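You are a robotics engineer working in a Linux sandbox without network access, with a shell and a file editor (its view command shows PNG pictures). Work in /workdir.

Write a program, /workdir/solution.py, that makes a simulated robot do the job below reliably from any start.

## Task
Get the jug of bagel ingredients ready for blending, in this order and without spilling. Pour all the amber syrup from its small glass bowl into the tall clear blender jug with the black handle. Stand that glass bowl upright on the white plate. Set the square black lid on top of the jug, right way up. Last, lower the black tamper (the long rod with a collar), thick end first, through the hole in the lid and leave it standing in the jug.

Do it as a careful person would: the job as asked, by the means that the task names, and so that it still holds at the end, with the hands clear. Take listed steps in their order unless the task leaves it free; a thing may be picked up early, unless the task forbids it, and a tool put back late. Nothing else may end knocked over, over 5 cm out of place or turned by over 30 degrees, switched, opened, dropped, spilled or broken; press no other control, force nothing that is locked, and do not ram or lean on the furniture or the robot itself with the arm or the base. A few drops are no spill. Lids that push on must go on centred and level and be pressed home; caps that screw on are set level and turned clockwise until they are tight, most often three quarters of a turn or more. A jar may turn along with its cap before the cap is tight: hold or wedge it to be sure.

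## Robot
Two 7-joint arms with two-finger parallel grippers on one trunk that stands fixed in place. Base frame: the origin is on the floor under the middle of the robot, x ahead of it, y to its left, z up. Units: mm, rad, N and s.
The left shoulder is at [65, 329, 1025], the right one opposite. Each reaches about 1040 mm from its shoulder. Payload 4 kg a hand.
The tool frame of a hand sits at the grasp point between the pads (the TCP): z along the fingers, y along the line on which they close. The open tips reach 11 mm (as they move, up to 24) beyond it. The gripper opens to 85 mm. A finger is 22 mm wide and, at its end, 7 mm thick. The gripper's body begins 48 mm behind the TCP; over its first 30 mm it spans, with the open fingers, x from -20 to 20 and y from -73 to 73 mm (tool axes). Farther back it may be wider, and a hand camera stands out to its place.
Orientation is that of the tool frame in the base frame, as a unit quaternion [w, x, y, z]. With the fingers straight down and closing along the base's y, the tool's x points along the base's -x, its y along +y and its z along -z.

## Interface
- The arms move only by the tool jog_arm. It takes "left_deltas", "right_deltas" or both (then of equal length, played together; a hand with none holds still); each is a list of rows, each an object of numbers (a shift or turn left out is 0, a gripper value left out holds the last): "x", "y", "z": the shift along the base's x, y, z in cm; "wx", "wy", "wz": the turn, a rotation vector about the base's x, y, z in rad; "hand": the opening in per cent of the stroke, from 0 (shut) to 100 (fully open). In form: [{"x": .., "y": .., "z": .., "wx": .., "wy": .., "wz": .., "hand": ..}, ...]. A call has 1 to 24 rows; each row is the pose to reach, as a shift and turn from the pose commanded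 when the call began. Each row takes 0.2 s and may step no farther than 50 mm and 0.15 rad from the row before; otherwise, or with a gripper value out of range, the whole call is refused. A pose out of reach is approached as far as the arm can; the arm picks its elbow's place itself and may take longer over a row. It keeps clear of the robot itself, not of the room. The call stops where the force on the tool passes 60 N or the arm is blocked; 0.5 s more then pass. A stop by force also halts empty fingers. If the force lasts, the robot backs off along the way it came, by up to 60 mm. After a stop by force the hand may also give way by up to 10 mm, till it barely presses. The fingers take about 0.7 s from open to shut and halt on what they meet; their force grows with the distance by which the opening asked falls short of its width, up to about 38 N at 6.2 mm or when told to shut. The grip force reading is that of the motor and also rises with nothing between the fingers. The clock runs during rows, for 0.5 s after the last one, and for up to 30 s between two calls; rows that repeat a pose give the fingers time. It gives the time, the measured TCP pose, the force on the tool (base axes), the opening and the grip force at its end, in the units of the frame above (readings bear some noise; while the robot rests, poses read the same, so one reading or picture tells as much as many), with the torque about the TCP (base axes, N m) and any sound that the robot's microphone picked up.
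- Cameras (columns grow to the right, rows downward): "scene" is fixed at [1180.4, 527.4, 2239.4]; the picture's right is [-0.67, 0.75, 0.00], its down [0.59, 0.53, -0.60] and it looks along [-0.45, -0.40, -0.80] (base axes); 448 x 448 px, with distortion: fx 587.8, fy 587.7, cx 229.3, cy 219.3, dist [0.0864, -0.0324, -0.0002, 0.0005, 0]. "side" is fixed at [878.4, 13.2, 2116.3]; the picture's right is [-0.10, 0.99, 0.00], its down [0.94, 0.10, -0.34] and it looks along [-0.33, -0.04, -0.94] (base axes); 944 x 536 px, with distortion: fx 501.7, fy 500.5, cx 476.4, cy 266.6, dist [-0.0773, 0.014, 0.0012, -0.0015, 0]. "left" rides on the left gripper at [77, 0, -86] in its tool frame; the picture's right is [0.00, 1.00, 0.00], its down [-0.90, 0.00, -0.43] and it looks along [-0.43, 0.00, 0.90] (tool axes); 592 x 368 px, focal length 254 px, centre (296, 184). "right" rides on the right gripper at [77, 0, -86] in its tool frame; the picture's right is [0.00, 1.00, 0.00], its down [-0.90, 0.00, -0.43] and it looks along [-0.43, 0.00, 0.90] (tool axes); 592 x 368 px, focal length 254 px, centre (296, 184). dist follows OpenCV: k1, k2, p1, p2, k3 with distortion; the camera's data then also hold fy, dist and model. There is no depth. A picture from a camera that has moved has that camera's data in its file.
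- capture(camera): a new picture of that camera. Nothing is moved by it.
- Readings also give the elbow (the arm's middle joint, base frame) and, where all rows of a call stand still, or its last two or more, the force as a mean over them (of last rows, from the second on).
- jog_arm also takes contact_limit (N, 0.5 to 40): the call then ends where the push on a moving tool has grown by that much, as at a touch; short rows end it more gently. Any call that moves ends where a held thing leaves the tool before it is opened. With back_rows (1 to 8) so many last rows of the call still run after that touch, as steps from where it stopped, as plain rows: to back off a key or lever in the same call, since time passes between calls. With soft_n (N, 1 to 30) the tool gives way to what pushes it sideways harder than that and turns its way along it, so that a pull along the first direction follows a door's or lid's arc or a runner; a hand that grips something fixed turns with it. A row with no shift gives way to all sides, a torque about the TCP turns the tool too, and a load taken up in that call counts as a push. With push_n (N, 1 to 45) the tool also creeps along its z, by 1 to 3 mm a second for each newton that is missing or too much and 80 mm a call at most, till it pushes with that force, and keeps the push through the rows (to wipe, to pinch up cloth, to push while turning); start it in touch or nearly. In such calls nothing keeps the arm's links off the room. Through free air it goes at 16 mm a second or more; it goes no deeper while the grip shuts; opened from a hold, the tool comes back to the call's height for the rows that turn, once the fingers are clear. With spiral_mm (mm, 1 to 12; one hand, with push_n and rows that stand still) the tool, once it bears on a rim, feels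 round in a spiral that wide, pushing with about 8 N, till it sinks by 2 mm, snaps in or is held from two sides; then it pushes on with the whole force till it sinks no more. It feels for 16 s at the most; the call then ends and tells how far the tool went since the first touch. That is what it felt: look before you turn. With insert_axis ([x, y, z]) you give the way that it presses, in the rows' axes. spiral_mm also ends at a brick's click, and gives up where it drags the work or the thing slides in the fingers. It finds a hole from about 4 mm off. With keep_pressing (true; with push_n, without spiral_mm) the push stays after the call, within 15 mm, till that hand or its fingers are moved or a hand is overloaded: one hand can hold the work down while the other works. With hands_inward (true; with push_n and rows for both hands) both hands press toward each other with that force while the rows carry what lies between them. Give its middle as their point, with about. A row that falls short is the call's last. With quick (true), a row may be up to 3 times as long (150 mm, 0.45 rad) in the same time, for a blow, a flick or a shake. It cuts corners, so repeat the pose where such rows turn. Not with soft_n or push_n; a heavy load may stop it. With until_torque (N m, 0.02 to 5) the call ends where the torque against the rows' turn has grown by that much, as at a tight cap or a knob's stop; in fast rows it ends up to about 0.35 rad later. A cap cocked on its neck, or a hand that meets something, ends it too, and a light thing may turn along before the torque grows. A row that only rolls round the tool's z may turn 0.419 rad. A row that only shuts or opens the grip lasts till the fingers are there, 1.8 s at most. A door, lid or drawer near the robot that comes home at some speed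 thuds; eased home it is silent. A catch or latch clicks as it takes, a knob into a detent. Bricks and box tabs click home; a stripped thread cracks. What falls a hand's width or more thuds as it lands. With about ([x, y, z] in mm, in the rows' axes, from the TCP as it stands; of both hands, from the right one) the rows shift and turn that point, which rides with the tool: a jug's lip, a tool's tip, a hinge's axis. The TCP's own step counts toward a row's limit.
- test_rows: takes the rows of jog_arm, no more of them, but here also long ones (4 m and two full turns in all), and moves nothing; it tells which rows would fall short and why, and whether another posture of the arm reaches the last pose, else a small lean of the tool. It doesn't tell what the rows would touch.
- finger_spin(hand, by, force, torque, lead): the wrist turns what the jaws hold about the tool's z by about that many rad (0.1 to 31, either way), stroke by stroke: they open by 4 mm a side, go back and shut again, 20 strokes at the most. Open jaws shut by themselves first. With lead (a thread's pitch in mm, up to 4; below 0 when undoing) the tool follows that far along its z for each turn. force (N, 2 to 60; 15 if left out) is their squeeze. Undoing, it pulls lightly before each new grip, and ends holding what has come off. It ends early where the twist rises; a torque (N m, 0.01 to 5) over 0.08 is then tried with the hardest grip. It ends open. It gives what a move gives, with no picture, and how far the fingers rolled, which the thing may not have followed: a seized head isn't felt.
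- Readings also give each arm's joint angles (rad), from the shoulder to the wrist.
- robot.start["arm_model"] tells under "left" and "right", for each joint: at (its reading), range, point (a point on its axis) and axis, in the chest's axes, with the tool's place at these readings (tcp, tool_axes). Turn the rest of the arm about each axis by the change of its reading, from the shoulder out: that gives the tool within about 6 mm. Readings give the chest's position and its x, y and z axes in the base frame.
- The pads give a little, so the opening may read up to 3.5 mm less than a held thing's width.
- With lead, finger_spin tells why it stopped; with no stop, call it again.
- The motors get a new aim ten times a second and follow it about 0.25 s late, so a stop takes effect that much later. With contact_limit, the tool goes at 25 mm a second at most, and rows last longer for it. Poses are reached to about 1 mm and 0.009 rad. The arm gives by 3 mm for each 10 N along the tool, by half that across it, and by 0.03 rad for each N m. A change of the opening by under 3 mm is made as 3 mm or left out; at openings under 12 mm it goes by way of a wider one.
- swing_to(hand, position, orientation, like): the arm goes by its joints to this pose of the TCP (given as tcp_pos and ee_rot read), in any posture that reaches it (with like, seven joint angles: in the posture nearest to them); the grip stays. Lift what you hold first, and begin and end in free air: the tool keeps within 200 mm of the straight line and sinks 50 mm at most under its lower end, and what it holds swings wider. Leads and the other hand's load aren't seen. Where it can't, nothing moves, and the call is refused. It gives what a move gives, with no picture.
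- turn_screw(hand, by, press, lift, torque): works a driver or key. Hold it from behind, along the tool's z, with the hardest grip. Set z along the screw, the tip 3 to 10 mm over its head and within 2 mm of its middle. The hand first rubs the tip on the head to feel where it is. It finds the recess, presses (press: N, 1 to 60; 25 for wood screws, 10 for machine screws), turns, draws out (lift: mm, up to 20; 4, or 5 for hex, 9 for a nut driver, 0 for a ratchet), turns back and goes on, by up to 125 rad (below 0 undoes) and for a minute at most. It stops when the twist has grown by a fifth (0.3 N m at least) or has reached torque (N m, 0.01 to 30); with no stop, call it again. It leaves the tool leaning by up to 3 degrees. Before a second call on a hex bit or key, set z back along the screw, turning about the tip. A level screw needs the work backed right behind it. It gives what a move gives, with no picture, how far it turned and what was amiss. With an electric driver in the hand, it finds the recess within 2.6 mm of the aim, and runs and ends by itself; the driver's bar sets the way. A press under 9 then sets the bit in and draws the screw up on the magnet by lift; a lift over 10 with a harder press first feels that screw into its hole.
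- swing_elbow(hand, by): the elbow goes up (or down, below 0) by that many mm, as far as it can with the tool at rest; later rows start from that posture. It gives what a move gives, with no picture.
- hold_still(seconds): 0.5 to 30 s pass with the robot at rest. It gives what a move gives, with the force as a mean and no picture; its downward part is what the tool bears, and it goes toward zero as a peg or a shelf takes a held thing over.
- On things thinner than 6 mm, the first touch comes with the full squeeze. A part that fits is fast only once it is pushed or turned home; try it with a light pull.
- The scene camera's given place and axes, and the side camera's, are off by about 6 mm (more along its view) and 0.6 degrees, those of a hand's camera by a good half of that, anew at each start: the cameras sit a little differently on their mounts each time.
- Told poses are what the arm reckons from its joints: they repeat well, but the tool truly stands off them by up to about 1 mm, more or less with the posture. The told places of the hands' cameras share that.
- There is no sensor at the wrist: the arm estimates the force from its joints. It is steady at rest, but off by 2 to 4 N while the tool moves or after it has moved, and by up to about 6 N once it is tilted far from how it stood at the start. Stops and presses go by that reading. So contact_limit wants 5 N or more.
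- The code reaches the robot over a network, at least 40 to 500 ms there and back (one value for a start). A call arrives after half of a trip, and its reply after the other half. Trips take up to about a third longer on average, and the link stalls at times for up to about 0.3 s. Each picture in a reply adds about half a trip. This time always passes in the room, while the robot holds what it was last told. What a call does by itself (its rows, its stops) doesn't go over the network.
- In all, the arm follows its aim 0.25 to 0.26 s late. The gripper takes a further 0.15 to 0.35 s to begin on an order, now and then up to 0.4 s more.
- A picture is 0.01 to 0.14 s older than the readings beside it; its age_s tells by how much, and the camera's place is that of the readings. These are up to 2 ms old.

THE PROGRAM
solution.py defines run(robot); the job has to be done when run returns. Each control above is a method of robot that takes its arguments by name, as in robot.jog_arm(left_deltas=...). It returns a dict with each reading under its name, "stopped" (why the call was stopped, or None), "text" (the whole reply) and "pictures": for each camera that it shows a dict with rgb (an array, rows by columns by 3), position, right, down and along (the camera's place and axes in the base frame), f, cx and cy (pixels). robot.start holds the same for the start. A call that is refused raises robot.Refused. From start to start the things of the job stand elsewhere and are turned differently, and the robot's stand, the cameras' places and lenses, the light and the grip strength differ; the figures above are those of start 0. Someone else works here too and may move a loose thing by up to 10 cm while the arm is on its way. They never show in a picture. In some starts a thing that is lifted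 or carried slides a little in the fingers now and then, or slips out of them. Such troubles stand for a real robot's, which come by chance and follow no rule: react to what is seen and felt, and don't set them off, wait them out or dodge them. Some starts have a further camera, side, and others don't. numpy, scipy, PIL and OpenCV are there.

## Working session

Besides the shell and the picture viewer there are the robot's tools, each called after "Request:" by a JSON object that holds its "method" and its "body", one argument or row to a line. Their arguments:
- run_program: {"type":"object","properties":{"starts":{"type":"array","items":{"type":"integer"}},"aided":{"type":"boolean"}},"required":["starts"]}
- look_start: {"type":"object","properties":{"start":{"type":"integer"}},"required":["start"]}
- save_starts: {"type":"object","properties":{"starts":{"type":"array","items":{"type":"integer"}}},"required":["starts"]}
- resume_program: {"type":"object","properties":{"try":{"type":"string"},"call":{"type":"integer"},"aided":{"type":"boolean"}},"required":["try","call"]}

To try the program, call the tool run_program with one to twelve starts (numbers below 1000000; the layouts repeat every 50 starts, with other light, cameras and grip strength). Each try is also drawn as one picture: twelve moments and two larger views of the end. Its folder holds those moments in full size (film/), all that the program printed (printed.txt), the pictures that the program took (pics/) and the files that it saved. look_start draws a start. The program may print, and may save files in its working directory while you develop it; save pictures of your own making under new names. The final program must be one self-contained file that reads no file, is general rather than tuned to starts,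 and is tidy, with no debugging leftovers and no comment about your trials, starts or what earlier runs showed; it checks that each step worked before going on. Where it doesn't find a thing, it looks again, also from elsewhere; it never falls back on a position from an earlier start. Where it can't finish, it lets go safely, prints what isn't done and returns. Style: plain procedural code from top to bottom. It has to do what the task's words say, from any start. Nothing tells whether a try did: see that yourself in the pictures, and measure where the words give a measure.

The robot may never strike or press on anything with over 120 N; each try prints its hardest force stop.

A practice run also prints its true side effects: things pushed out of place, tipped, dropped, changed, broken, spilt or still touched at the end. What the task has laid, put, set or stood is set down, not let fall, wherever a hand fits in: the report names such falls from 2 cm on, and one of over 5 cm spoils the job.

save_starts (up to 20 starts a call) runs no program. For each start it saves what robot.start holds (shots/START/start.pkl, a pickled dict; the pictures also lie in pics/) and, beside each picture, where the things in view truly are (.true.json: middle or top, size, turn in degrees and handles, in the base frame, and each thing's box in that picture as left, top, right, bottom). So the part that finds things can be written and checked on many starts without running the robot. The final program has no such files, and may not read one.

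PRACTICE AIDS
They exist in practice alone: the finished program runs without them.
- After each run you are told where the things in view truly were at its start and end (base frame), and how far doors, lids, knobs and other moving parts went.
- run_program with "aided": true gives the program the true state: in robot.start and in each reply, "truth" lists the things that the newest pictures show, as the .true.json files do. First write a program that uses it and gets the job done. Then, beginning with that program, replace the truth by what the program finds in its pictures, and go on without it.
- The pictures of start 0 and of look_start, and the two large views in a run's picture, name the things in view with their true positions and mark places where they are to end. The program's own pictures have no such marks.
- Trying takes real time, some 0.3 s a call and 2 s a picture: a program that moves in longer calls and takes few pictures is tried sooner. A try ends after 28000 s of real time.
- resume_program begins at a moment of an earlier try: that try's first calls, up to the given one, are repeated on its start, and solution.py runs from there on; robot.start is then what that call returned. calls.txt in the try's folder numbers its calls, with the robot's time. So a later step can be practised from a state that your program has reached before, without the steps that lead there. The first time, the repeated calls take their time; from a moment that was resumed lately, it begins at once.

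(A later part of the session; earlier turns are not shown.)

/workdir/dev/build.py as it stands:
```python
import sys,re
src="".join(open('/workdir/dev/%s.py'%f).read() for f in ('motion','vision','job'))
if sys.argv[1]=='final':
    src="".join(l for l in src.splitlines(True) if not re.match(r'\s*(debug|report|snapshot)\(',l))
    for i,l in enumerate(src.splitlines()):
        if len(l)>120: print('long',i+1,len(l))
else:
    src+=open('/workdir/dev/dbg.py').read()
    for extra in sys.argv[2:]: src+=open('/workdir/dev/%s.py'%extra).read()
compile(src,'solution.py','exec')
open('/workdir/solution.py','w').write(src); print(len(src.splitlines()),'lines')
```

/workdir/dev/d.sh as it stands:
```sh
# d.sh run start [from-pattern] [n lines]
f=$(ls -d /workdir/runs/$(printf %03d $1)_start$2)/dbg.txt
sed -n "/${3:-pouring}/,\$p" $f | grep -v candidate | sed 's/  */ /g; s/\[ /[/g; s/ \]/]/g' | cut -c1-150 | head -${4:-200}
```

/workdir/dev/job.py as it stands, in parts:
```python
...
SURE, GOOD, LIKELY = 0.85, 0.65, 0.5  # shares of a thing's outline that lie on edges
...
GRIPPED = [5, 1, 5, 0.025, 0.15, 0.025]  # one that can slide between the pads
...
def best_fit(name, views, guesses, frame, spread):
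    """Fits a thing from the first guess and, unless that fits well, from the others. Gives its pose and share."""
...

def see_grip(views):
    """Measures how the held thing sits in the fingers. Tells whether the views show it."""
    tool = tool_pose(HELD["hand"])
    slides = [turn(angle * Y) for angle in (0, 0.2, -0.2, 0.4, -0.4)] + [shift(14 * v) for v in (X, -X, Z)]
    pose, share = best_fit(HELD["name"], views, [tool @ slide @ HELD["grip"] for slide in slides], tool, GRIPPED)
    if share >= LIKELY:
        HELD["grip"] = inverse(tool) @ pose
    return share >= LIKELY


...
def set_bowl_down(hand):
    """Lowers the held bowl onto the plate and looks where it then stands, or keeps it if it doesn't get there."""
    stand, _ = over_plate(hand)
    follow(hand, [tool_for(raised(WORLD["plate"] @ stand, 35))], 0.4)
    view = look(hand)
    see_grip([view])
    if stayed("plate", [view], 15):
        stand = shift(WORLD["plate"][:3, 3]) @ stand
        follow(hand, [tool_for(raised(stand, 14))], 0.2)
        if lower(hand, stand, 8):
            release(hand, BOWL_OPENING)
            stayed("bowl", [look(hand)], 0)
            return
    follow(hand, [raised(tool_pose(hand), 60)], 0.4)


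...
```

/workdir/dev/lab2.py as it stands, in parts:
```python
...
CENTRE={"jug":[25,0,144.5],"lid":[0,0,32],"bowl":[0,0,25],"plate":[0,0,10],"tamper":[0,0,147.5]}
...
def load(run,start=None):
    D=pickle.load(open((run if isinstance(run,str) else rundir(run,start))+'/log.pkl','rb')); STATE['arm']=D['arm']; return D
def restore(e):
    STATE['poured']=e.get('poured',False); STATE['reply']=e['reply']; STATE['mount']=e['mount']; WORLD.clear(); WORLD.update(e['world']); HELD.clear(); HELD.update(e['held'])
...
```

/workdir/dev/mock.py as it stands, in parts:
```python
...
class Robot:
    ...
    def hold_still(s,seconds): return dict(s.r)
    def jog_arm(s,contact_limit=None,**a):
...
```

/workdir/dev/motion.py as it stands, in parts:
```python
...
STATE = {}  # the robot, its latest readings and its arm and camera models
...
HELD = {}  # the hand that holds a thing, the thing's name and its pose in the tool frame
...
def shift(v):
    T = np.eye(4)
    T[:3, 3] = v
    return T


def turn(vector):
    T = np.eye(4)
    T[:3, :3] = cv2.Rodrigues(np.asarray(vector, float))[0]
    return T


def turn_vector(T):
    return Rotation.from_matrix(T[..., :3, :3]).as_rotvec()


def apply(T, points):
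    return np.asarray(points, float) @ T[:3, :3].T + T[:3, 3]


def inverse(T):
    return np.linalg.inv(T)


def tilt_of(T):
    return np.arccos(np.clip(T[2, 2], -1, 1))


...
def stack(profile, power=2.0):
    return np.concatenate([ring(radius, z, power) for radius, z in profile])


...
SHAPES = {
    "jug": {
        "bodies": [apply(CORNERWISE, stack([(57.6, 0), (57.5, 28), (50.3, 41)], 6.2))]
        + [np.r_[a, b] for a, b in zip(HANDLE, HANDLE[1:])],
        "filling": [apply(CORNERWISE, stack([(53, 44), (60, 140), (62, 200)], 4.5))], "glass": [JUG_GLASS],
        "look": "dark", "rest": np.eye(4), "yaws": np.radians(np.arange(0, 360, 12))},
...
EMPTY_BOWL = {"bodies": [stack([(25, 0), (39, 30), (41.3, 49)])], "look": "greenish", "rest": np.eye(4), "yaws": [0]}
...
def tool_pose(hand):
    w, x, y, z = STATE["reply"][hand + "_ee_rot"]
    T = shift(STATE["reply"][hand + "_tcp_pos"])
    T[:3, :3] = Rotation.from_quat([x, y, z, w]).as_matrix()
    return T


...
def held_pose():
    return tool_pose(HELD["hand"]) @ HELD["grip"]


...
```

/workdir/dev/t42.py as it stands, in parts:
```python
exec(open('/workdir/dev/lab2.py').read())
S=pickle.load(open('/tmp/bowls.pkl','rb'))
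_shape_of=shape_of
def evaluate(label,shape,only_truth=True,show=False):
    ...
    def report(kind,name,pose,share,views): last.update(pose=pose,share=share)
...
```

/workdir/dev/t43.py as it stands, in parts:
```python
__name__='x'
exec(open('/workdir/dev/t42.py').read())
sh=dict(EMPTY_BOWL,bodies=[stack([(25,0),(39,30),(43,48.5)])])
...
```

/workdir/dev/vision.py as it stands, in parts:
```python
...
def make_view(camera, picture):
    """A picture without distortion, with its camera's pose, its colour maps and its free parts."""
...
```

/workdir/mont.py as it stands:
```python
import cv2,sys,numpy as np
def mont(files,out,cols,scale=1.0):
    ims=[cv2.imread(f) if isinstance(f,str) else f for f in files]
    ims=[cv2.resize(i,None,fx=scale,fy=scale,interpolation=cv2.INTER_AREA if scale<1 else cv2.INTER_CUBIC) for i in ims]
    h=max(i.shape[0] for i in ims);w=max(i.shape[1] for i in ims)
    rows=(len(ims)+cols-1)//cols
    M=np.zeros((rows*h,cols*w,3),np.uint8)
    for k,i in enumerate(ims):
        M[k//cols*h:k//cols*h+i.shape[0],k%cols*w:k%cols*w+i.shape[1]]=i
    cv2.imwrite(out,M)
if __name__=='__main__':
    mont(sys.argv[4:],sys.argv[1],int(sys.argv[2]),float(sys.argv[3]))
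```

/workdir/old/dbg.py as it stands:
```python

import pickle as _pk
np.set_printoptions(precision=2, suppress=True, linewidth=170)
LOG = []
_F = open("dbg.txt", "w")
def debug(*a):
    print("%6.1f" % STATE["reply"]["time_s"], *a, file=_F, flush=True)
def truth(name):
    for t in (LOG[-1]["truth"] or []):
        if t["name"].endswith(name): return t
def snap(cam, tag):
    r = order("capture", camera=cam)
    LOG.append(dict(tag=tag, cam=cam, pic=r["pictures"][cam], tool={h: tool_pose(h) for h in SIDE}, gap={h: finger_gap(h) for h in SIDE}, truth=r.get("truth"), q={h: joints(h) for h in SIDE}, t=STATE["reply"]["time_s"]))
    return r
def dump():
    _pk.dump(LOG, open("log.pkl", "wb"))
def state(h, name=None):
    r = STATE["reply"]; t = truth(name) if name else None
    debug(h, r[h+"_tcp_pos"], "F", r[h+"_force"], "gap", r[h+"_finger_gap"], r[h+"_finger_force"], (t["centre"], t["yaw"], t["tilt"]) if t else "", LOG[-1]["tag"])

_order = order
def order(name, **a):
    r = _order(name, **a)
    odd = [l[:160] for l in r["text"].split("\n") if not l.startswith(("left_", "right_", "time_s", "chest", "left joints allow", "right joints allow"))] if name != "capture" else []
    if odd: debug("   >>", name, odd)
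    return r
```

View /workdir/v/a.png

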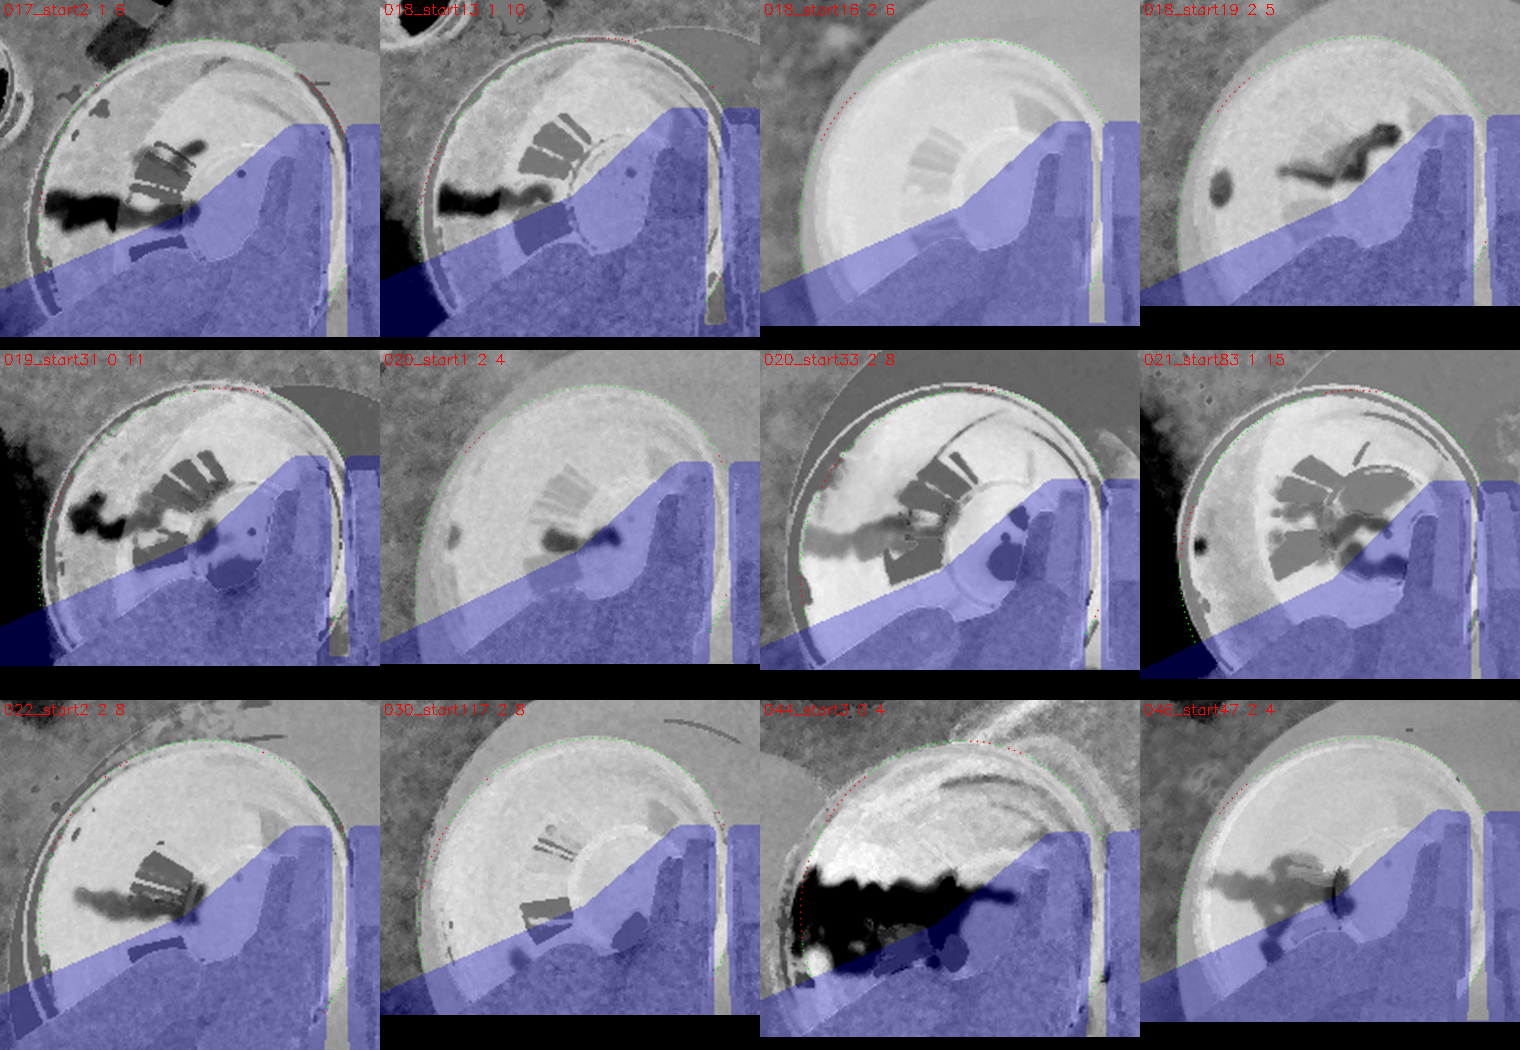

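```bash
cd /workdir && cat > dev/t44.py <<'E'
__name__='x'
exec(open('/workdir/dev/t42.py').read())
RIM=dict(EMPTY_BOWL,rim=SHAPES['bowl']['rim']); TINT=dict(EMPTY_BOWL,bodies=[stack([(25,0),(39,30),(43,48.5)])])
def mk(shapes,least,spread=GRIPPED,many=True):
    def see(views):
        global shape_of
        tool = tool_pose(HELD["hand"])
        slides = [turn(angle * Y) for angle in (0, 0.2, -0.2, 0.4, -0.4)] + [shift(14 * v) for v in (X, -X, Z)]
        if not many: slides=slides[:1]
        fits=[]
        for sh in shapes:
            shape_of=lambda n,p=None: sh
            fits.append(best_fit('bowl', views, [tool @ slide @ HELD["grip"] for slide in slides], tool, spread))
        pose,share=max(fits,key=lambda f:f[1]); report(0,0,pose,share,0)
        if share>=least: HELD["grip"] = inverse(tool) @ pose
    return see
for label,a in dict(rim85=([RIM],.85),rim90=([RIM],.9),both85=([RIM,TINT],.85),both90=([RIM,TINT],.9),
   rim_tight=([RIM],.5,[1.5,1,1.5,.025,.15,.025]),rim85_tight=([RIM],.85,[1.5,1,1.5,.025,.15,.025]),both85_tight=([RIM,TINT],.85,[1.5,1,1.5,.025,.15,.025]),).items():
    see_grip=mk(*a); evaluate(label,None,show=label in('rim85',))
E
python dev/t44.py
```

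```text
rim85 194 share mean 0.92 min 0.50 err mean [-0.79 -0.32  0.45  0.07] sd [0.94 0.88 1.59 0.95] max [3.38 3.11 8.04 4.67] later steps sd 1.2 max 7.2
   018_start13 2 [ 0.78 -2.97  0.36 -0.64 -0.95  0.  ]
   018_start14 0 [ 0.97 -1.67  0.38  1.93  0.95 15.28]
   018_start16 1 [ 0.75 -0.41 -0.53 -0.75 -0.69  0.  ]
   018_start16 2 [ 0.7  -0.93 -1.47 -1.51  0.97  0.  ]
   018_start17 2 [ 0.78 -1.49 -0.34 -0.75 -0.73 -0.  ]
   019_start30 2 [ 0.75 -0.64  0.07 -0.87  0.2   0.  ]
   020_start36 2 [ 0.53  1.15  3.11 -2.74 -2.69 -0.  ]
   020_start37 2 [ 0.98 -1.02 -1.45  1.21  0.32  7.2 ]
   020_start38 2 [ 0.66 -0.52  0.5   0.17 -0.86  0.  ]
   020_start5 4 [ 0.72 -1.75 -1.02  1.62 -2.65 -0.  ]
   021_start62 2 [ 0.75 -1.   -0.61  0.27 -0.81  0.  ]
   021_start64 2 [ 0.5   0.41 -0.2  -1.24 -0.1   0.  ]
   021_start86 2 [ 0.98 -0.71 -0.83  0.53 -0.53  3.49]
   030_start69 0 [ 0.82 -2.47  0.16  6.97 -4.67  0.  ]
   030_start82 2 [ 1.   -1.78 -1.31  1.12  0.03 -3.21]
   046_start120 0 [ 0.53 -1.12  0.39 -0.46  0.26  0.  ]
   046_start120 1 [ 0.63 -0.95  0.47  0.42 -0.04  0.  ]
   046_start120 2 [ 0.5  -1.4   0.12 -0.25 -0.01  0.  ]
   046_start47 0 [ 0.74 -0.47 -1.98 -0.32  0.24  0.  ]
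   046_start47 2 [ 0.65 -1.27 -0.89  1.06  1.21 -0.  ]
rim90 194 share mean 0.92 min 0.50 err mean [-0.78 -0.21  0.36  0.07] sd [1.04 1.03 1.69 1.3 ] max [5.65 4.78 8.04 7.91] later steps sd 1.1 max 7.2
both85 194 share mean 0.96 min 0.80 err mean [-0.51  0.11  0.39  0.53] sd [0.91 0.98 1.48 1.23] max [3.23 3.7  6.71 7.99] later steps sd 1.8 max 7.3
both90 194 share mean 0.96 min 0.80 err mean [-0.46  0.06  0.29  0.39] sd [0.89 0.91 1.28 0.92] max [3.23 3.28 6.71 4.33] later steps sd 1.6 max 7.3
rim_tight 194 share mean 0.92 min 0.42 err mean [-0.62 -0.26  0.16  0.7 ] sd [1.49 1.19 2.64 2.38] max [ 5.43  4.12  8.72 19.77] later steps sd 2.2 max 15.6
rim85_tight 194 share mean 0.92 min 0.42 err mean [-0.78 -0.31  0.48  0.46] sd [1.27 1.09 2.41 1.73] max [3.67 4.12 8.29 9.66] later steps sd 1.3 max 7.5
both85_tight 194 share mean 0.96 min 0.75 err mean [-0.61 -0.04  0.61  0.47] sd [1.1  1.13 1.67 1.19] max [3.42 3.68 6.65 8.93] later steps sd 1.7 max 8.3
```

```bash
cd /workdir && python - <<'E'
import re
p='dev/job.py'; s=open(p).read()
i=s.index('def see_grip'); print(s[i:i+700])
import pickle
S=pickle.load(open('/tmp/bowls.pkl','rb'))
print(S[-1]['log'][0]['truth']['bowl'], S[-1]['log'][0]['truth']['jug'])
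E
grep -n "hold_still\|jog_arm" runs/046_start47/calls.txt | sed -n 12,26p; for r in 011_start1 013_start1 014_start1 015_start1 016_start1 004_start2 005_start2 006_start2 007_start2 008_start2; do echo $r $(grep -c . runs/$r/calls.txt) $(grep -o "hold_still[^)]*)" runs/$r/solution.py | tr '\n' ' '); done
```

```text
def see_grip(views):
    """Measures how the held thing sits in the fingers. Tells whether the views show it."""
    tool = tool_pose(HELD["hand"])
    slides = [turn(angle * Y) for angle in (0, 0.2, -0.2, 0.4, -0.4)] + [shift(14 * v) for v in (X, -X, Z)]
    pose, share = best_fit(HELD["name"], views, [tool @ slide @ HELD["grip"] for slide in slides], tool, GRIPPED)
    if share >= LIKELY:
        HELD["grip"] = inverse(tool) @ pose
    return share >= LIKELY


def see_settled(name):
    """Looks with both hand cameras at a thing that was let go on the jug. Tells whether it is there."""
    guesses = [raised(WORLD[name], height) for height in (0, 12, -12)]
    frame = WORLD[name] @ shift(SH
{'name': 'glass syrup bowl', 'centre': [830.0, 171.0, 1042.0], 'size': [84.0, 84.0, 50.0], 'yaw': -152.0, 'tilt': 0, 'foot_top_z': [1017.0, 1067.0]} {'name': 'blender jug', 'centre': [567.0, 2.0, 1055.0], 'size': [164.0, 164.0, 289.0], 'yaw': 169.0, 'tilt': 0, 'foot_top_z': [910.0, 1199.0], 'handles': [[635.0, 49.0, 1080.0]]}
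22:22 45.9 s jog_arm
23:23 47.9 s jog_arm
26:26 52.9 s jog_arm
27:27 57.0 s jog_arm
30:30 59.7 s jog_arm
32:32 65.2 s jog_arm
33:33 70.6 s jog_arm
34:34 96.2 s hold_still
36:36 100.3 s jog_arm
37:37 104.2 s jog_arm
38:38 108.0 s jog_arm
39:39 111.4 s jog_arm
41:41 114.2 s jog_arm
43:43 116.6 s jog_arm
45:45 118.6 s jog_arm
011_start1 110 hold_still", seconds=0.6) hold_still", seconds=25)
013_start1 88 hold_still", seconds=0.6) hold_still", seconds=25) hold_still",seconds=3)
014_start1 78 hold_still", seconds=0.6) hold_still", seconds=25) hold_still",seconds=3)
015_start1 91 hold_still", seconds=0.6) hold_still", seconds=25) hold_still",seconds=1) hold_still",seconds=3)
016_start1 90 hold_still", seconds=0.6) hold_still", seconds=25) hold_still",seconds=3)
004_start2 87 hold_still',seconds=.5)
005_start2 1 hold_still", seconds=4)
006_start2 114 hold_still", seconds=4)
007_start2 145 hold_still", seconds=4)
008_start2 178 hold_still", seconds=4)
```

```bash
cd /workdir && cat > solution.py <<'E'
import numpy as np, pickle
from scipy.spatial.transform import Rotation
def run(robot):
    P=[]
    def snap(tag):
        r=robot.capture(camera="left"); P.append((tag,r["pictures"]["left"]["rgb"]))
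    snap("0")
    t=0
    for s in (10,15,15,20,30,30):
        r=robot.hold_still(seconds=s); t+=s; snap(str(t))
    w,x,y,z=r["left_ee_rot"]; R=Rotation.from_quat([x,y,z,w]).as_matrix()
    h=R@[np.cos(.75),0,np.sin(.75)]; h[2]=0; h/=np.linalg.norm(h)
    lip=R@[0,-81,0]
    for k in range(2):
        rows=[dict(zip(("wx","wy","wz"),(-h*0.26*i/6).tolist())) for i in range(1,7)]
        r=robot.jog_arm(left_deltas=rows,about=lip.tolist()); print(r["stopped"],r["left_ee_rot"],r["left_joint angles"])
        w,x,y,z=r["left_ee_rot"]; lip=Rotation.from_quat([x,y,z,w]).as_matrix()@[0,-81,0]
        for s in (10,20):
            robot.hold_still(seconds=s); snap("more%d %d"%(k,s))
    pickle.dump(P,open("p.pkl","wb"))
E
```

```text
(no output)
```

Request:
{"method": "resume_program", "body": {
  "try": "046_start47",
  "call": 33,
  "aided": true
}}

```text
start 47: the program ran to its end; ended at 261 s after 23 calls; force stops 0; side effects: syrup bowl tipped; syrup bowl is still touched; picture: runs/047_start47/film.png
truly, at the start (base frame, mm): glass syrup bowl middle [593.0, 433.0, 935.0], turned -140.0 degrees; blender jug middle [567.0, 2.0, 1055.0], turned 169.0 degrees; side plate middle [830.0, 170.0, 920.0], turned -90.0 degrees; blender lid middle [598.0, -326.0, 942.0], turned 166.0 degrees; blender tamper middle [805.0, -207.0, 944.0], turned -142.0 degrees
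truly, at the end (base frame, mm): glass syrup bowl middle [558.0, 4.0, 1283.0], turned 74.0 degrees; blender jug middle [567.0, 2.0, 1055.0], turned 169.0 degrees; side plate middle [830.0, 170.0, 920.0], turned -90.0 degrees; blender lid middle [598.0, -326.0, 942.0], turned 166.0 degrees; blender tamper middle [805.0, -207.0, 944.0], turned -142.0 degrees
truly, parts that move: baking unit top drawer slides from 0 (shut) to 380 (open) mm: 0 at the start, 0 to 0 on the way, 0 at the end
None [0.84, 0.503, 0.178, -0.103] [-0.52, 0.778, -0.939, 1.759, -1.777, 1.189, 0.532]
None [0.871, 0.403, 0.23, -0.159] [-0.492, 0.911, -0.976, 1.852, -1.937, 1.274, 0.627]
```

```bash
cd /workdir && cp old/final_v3.py solution.py && python - <<'E'
import pickle,cv2,sys
from mont import mont
P=pickle.load(open('runs/047_start47/p.pkl','rb'))
ims=[]
for t,im in P:
    im=cv2.resize(im[140:350,110:320,::-1],None,fx=1.9,fy=1.9,interpolation=cv2.INTER_CUBIC); cv2.putText(im,t,(3,18),0,.7,(0,0,255),2); ims.append(im)
mont(ims,'v/a.png',4)
E
```

```text
(no output)
```

View /workdir/v/a.png

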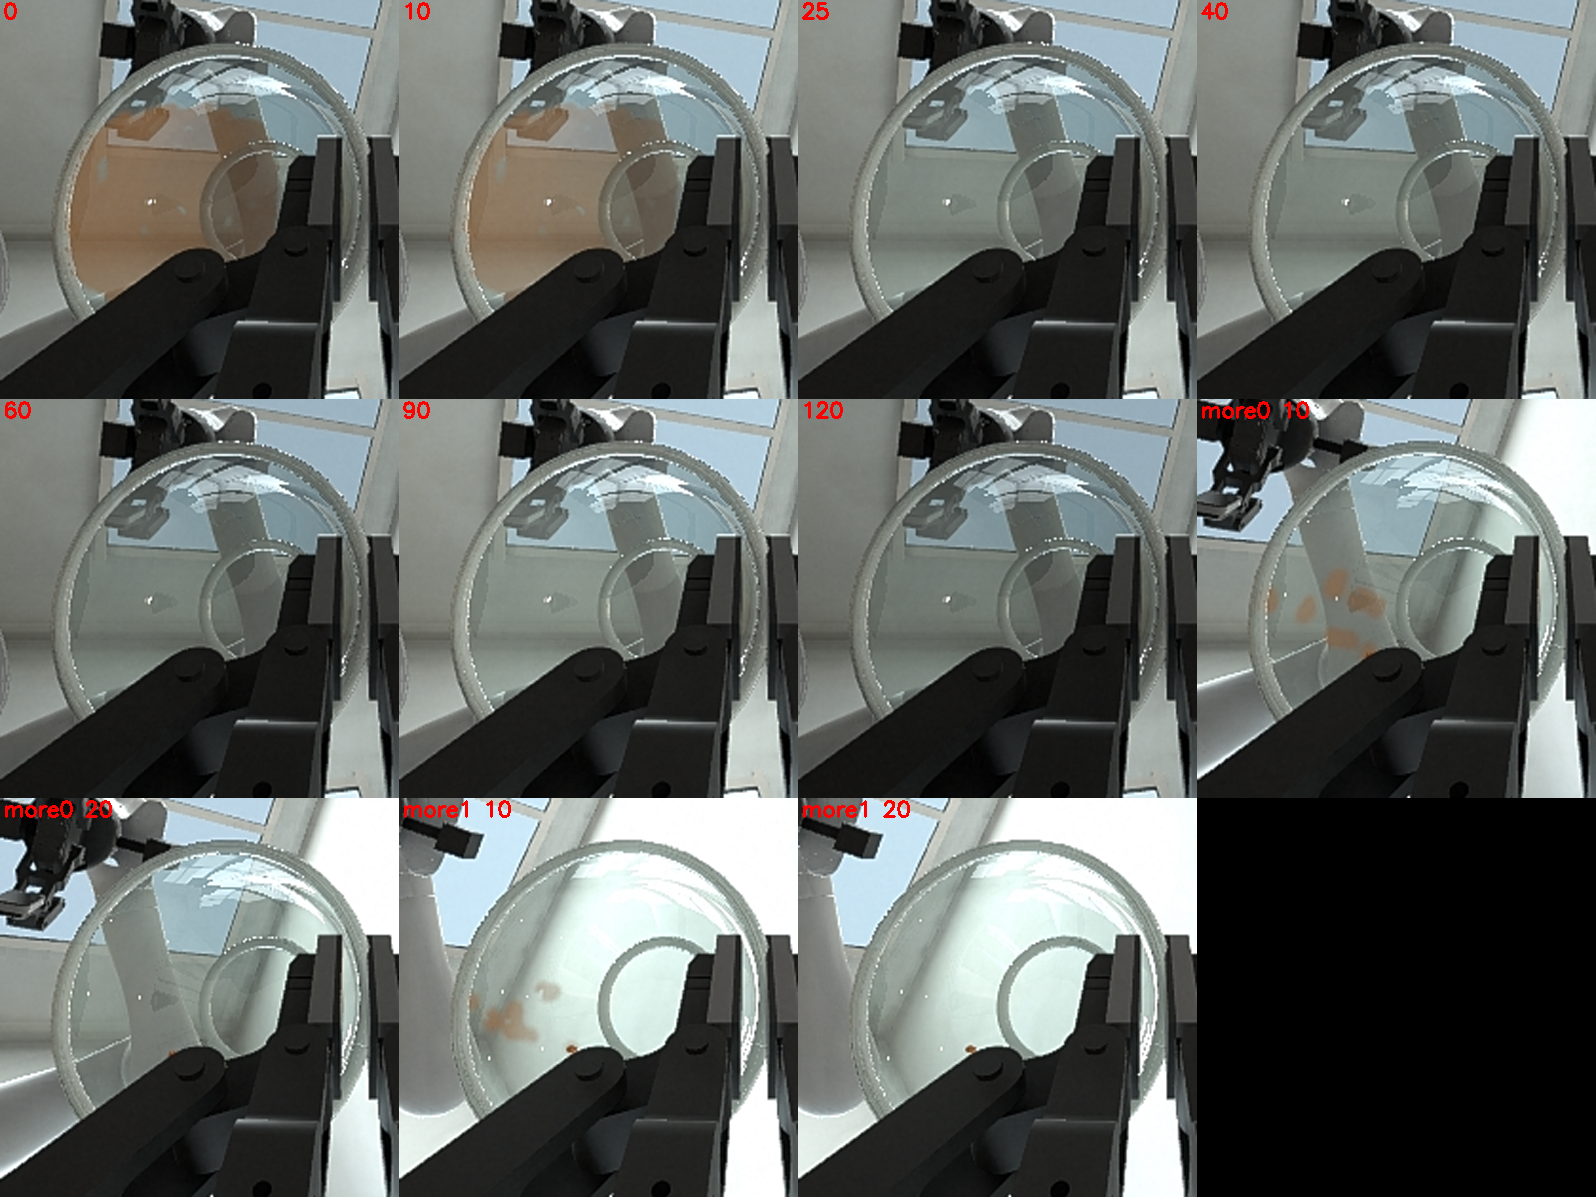

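```bash
cd /workdir && python - <<'E'
p='dev/job.py'; s=open(p).read()
old=s[s.index('def see_grip'):s.index('def see_settled')]
new='''def see_grip(views):
    """Measures how the held thing sits in the fingers. Tells whether the views show it.

    The rim of the emptied bowl is easily mixed up with the plate behind it, so it has to fit closely."""
    tool = tool_pose(HELD["hand"])
    slides = [turn(angle * Y) for angle in (0, 0.2, -0.2, 0.4, -0.4)] + [shift(14 * v) for v in (X, -X, Z)]
    pose, share = best_fit(HELD["name"], views, [tool @ slide @ HELD["grip"] for slide in slides], tool, GRIPPED)
    seen = share >= (SURE if HELD["name"] == "bowl" and STATE["poured"] else LIKELY)
    if seen:
        HELD["grip"] = inverse(tool) @ pose
    return seen


'''
open(p,'w').write(s.replace(old,new))
E
cat > dev/t45.py <<'E'
__name__='x'
exec(open('/workdir/dev/t42.py').read())
evaluate('new',None,only_truth=False,show=False)
evaluate('new',None,only_truth=True,show=False)
E
python dev/t45.py; python dev/build.py dev
```

```text
new 443 share mean 0.92 min 0.50 err mean [-0.35 -0.14  0.2   0.03] sd [0.73 0.61 1.08 0.63] max [3.38 3.11 8.04 4.67] later steps sd 1.2 max 7.2
new 194 share mean 0.92 min 0.50 err mean [-0.79 -0.32  0.45  0.07] sd [0.94 0.88 1.59 0.95] max [3.38 3.11 8.04 4.67] later steps sd 1.2 max 7.2
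1486 lines
```

```bash
cd /workdir && cat > dev/t45.py <<'E'
__name__='x'
exec(open('/workdir/dev/t42.py').read())
last={}
def report(kind,name,pose,share,views): last.update(share=share)
rows=[]
for o in S:
    STATE['arm']=o['arm']; grip=o['grip']; sh=[]
    for k,e in enumerate(o['log']):
        restore(e); STATE['mount']=o['mount']; v=make_view(e['cam'],e['pic'])
        HELD['grip']=grip; see_grip([v]); grip=HELD['grip']; sh.append(last['share'])
        t=e['truth'].get('bowl')
        if t:
            err=apply(held_pose(),CENTRE['bowl'])-t['centre']
            if abs(err[2])>3.5: print(o['run'],k,round(last['share'],2),err,round(np.degrees(tilt_of(held_pose()))),t['tilt'])
    d=grip@inverse(o['grip']); rows.append((np.degrees(turn_vector(d))[1],max(sh),(apply(grip,[0,0,0])-apply(o['grip'],[0,0,0]))@[np.sin(.75),0,-np.cos(.75)]))
    if max(sh)<SURE: print('never sure',o['run'],np.array(sh))
A=np.array(rows); print('slide deg',np.percentile(A[:,0],[0,5,25,50,75,95,100]),'foot rise',np.percentile(A[:,2],[0,5,25,50,75,95,100]))
E
python dev/t45.py
```

```text
017_start6 0 0.85 [-2.25 -0.16  4.2 ] 9 8
017_start6 1 0.82 [-1.98 -0.6   4.87] 0 2
017_start6 2 0.8 [-1.14 -1.13  4.29] 2 3
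020_start36 0 0.9 [ 1.66  2.25 -3.51] 3 1
021_start60 1 0.98 [-1.95 -1.27  3.55] 0 1
never sure 027_start104 [0.82 0.83 0.76]
030_start69 0 0.82 [-2.47  0.16  6.97] 0 5
030_start69 1 0.82 [-2.12 -0.35  8.04] 4 2
030_start69 2 0.92 [-0.03  2.61 -5.74] 4 2
never sure 046_start120 [0.53 0.63 0.5 ]
slide deg [-2.78 -0.97 -0.22  0.58  3.99 10.6  14.  ] foot rise [-13.43  -2.12  -0.77  -0.18   0.38   1.71   4.09]
```

```bash
cd /workdir && sed -i 's/if lower(hand, stand, 8):/if lower(hand, stand, 12):/' dev/job.py && grep -n "lower(hand" dev/job.py && python dev/build.py dev
```

```text
312:def lower(hand, place, slack):
434:        if lower(hand, stand, 12):
476:            if lower(hand, seat @ shift(asides[0]), 6):
563:            if lower(hand, raised(stand, -COLLAR_AT), 10):
608:            if lower(hand, places[k], 6.5):
1486 lines
```

Request:
{"method": "run_program", "body": {
  "starts": [47,120,117,69,104],
  "aided": true
}}

```text
start 47: the program ran to its end; ended at 227 s after 111 calls; force stops 0; side effects: none; picture: runs/048_start47/film.png
truly, at the start (base frame, mm): glass syrup bowl middle [593.0, 433.0, 935.0], turned -140.0 degrees; blender jug middle [567.0, 2.0, 1055.0], turned 169.0 degrees; side plate middle [830.0, 170.0, 920.0], turned -90.0 degrees; blender lid middle [598.0, -326.0, 942.0], turned 166.0 degrees; blender tamper middle [805.0, -207.0, 944.0], turned -142.0 degrees
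truly, at the end (base frame, mm): glass syrup bowl middle [833.0, 169.0, 941.0], turned -152.0 degrees; blender jug middle [566.0, 2.0, 1055.0], turned 170.0 degrees; side plate middle [830.0, 170.0, 920.0], turned -90.0 degrees; blender lid middle [543.0, -11.0, 1214.0], turned -101.0 degrees; blender tamper middle [543.0, -12.0, 1203.0], turned -33.0 degrees
truly, parts that move: baking unit top drawer slides from 0 (shut) to 380 (open) mm: 0 at the start, 0 to 0 on the way, 0 at the end; kitchen scale tare button slides from 0 (shut) to 2 (open) mm: -0 at the start, -0 to -0 on the way, -0 at the end
Done.

start 120: the program ran to its end; ended at 238 s after 110 calls; force stops 0; side effects: none; picture: runs/048_start120/film.png
truly, at the start (base frame, mm): glass syrup bowl middle [704.0, 389.0, 935.0], turned -150.0 degrees; blender jug middle [576.0, -58.0, 1055.0], turned -53.0 degrees; side plate middle [830.0, 170.0, 920.0], turned -90.0 degrees; blender lid middle [609.0, -371.0, 942.0], turned -136.0 degrees; blender tamper middle [805.0, -207.0, 944.0], turned -142.0 degrees
truly, at the end (base frame, mm): glass syrup bowl middle [830.0, 168.0, 941.0], turned 179.0 degrees; blender jug middle [575.0, -59.0, 1055.0], turned -53.0 degrees; side plate middle [830.0, 170.0, 920.0], turned -90.0 degrees; blender lid middle [600.0, -59.0, 1212.0], turned -143.0 degrees; blender tamper middle [602.0, -63.0, 1201.0], turned -51.0 degrees
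truly, parts that move: baking unit top drawer slides from 0 (shut) to 380 (open) mm: 0 at the start, 0 to 0 on the way, 0 at the end; kitchen scale tare button slides from 0 (shut) to 2 (open) mm: -0 at the start, -0 to -0 on the way, -0 at the end
Done.

start 117: the program ran to its end; ended at 282 s after 119 calls; force stops 0; side effects: none; picture: runs/048_start117/film.png
truly, at the start (base frame, mm): glass syrup bowl middle [653.0, 185.0, 935.0], turned -156.0 degrees; blender jug middle [592.0, -47.0, 1055.0], turned -168.0 degrees; side plate middle [830.0, 170.0, 920.0], turned -90.0 degrees; blender lid middle [622.0, -345.0, 942.0], turned -79.0 degrees; blender tamper middle [805.0, -207.0, 944.0], turned -142.0 degrees
truly, at the end (base frame, mm): glass syrup bowl middle [833.0, 170.0, 941.0], turned -136.0 degrees; blender jug middle [591.0, -48.0, 1055.0], turned -167.0 degrees; side plate middle [830.0, 170.0, 920.0], turned -90.0 degrees; blender lid middle [579.0, -66.0, 1212.0], turned -168.0 degrees; blender tamper middle [577.0, -68.0, 1201.0], turned -18.0 degrees
truly, parts that move: baking unit top drawer slides from 0 (shut) to 380 (open) mm: 0 at the start, 0 to 0 on the way, 0 at the end; kitchen scale tare button slides from 0 (shut) to 2 (open) mm: -0 at the start, -0 to -0 on the way, -0 at the end
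Done.

start 69: the program ran to its end; ended at 238 s after 111 calls; force stops 0; side effects: none; picture: runs/048_start69/film.png
truly, at the start (base frame, mm): glass syrup bowl middle [669.0, 197.0, 935.0], turned 102.0 degrees; blender jug middle [625.0, -73.0, 1055.0], turned -98.0 degrees; side plate middle [830.0, 170.0, 920.0], turned -90.0 degrees; blender lid middle [572.0, -318.0, 942.0], turned -40.0 degrees; blender tamper middle [805.0, -207.0, 944.0], turned -142.0 degrees
truly, at the end (base frame, mm): glass syrup bowl middle [829.0, 169.0, 941.0], turned 87.0 degrees; blender jug middle [625.0, -73.0, 1055.0], turned -98.0 degrees; side plate middle [830.0, 170.0, 920.0], turned -90.0 degrees; blender lid middle [638.0, -95.0, 1215.0], turned -9.0 degrees; blender tamper middle [637.0, -96.0, 1204.0], turned -23.0 degrees
truly, parts that move: baking unit top drawer slides from 0 (shut) to 380 (open) mm: 0 at the start, 0 to 0 on the way, 0 at the end; kitchen scale tare button slides from 0 (shut) to 2 (open) mm: -0 at the start, -0 to -0 on the way, -0 at the end
Done.

start 104: the program ran to its end; ended at 249 s after 108 calls; force stops 0; side effects: none; picture: runs/048_start104/film.png
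truly, at the start (base frame, mm): glass syrup bowl middle [635.0, 231.0, 935.0], turned 126.0 degrees; blender jug middle [588.0, 14.0, 1055.0], turned 90.0 degrees; side plate middle [830.0, 270.0, 920.0], turned -90.0 degrees; blender lid middle [606.0, -288.0, 942.0], turned 112.0 degrees; blender tamper middle [805.0, -107.0, 944.0], turned -142.0 degrees
truly, at the end (base frame, mm): glass syrup bowl middle [834.0, 270.0, 941.0], turned 171.0 degrees; blender jug middle [588.0, 14.0, 1055.0], turned 90.0 degrees; side plate middle [830.0, 270.0, 920.0], turned -90.0 degrees; blender lid middle [572.0, 34.0, 1212.0], turned 179.0 degrees; blender tamper middle [569.0, 31.0, 1201.0], turned -26.0 degrees
truly, parts that move: kitchen scale tare button slides from 0 (shut) to 2 (open) mm: -0 at the start, -0 to -0 on the way, -0 at the end; baking unit top drawer slides from 0 (shut) to 380 (open) mm: 0 at the start, 0 to 0 on the way, 0 at the end
Done.
```

```bash
cd /workdir && for s in 47 120 117 69 104; do echo $s; bash dev/d.sh 48 $s "standing the bowl" 18 | grep -E " bowl \[|lowered|MOVE"; done; python dev/build.py final && cp solution.py old/final_v4.py && diff old/final_v3.py solution.py
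```

```text
47
 113.8 #44 bowl [829. 166. 1042.] 0.70 [19] e[-0.6 -1.9 -0.] t1/0
 115.8 #46 bowl [825. 171. 981.] 0.57 [20] e[-5.3 2.6 3.9] t1/0
 122.8 #50 lowered -0.24 [-1.3, 1.0, -0.1]
 126.8 #53 bowl [833. 167. 942.] 1.00 [21] e[-0.5 -2.2 1.] t0/0
120
 116.7 #41 bowl [828. 166. 1043.] 0.61 [17] e[-1.8 -2.3 1.6] t9/0
 119.9 #43 bowl [830. 164. 980.] 0.45 [18] e[0.1 -4.1 2.5] t3/1
 127.4 #47 lowered -0.49 [1.6, -1.1, -1.8]
 131.5 #50 bowl [830. 167. 942.] 1.00 [19] e[-0. -1.2 1.] t0/0
117
 148.2 #47 bowl [831. 169. 1043.] 0.97 [19] e[-0.6 0.2 0.6] t0/1
 151.6 #49 bowl [831. 169. 976.] 1.00 [20] e[-0.4 0.3 0.5] t1/1
 159.3 #53 lowered -0.5 [0.8, -1.0, 1.3]
 163.9 #56 bowl [833. 169. 942.] 0.91 [21] e[0.2 -0.8 1.] t0/0
 173.5 #60 TRUE MOVE lid [622.0, -345.0, 942.0] [638.0, -420.0, 942.0] -83.0 0
69
 116.5 #44 bowl [830. 170. 1041.] 0.93 [21] e[0.1 -0.1 -2.9] t2/2
 119.7 #46 bowl [828. 170. 977.] 0.72 [22] e[-0.8 -0.1 -1.9] t1/0
 125.8 #49 lowered -4.0 [0.3, 1.7, 2.3]
 130.6 #52 bowl [828. 169. 942.] 1.00 [23] e[-0.6 -0.5 1.] t0/0
104
 123.1 #43 bowl [831. 268. 1041.] 0.98 [18] e[-0.2 -1.8 0.4] t0/1
 125.5 #45 bowl [831. 268. 977.] 0.98 [19] e[-0.9 -0.6 0.9] t3/1
 133.0 #49 lowered 0.46 [0.6, 0.4, -1.0]
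 137.4 #52 bowl [835. 269. 942.] 0.97 [20] e[1.4 -0.7 1.] t0/0
1416 lines
955c955,957
<     """Measures how the held thing sits in the fingers. Tells whether the views show it."""
---
>     """Measures how the held thing sits in the fingers. Tells whether the views show it.
> 
>     The rim of the emptied bowl is easily mixed up with the plate behind it, so it has to fit closely."""
959c961,962
<     if share >= LIKELY:
---
>     seen = share >= (SURE if HELD["name"] == "bowl" and STATE["poured"] else LIKELY)
>     if seen:
961c964
<     return share >= LIKELY
---
>     return seen
1192c1195
<         if lower(hand, stand, 8):
---
>         if lower(hand, stand, 12):
```

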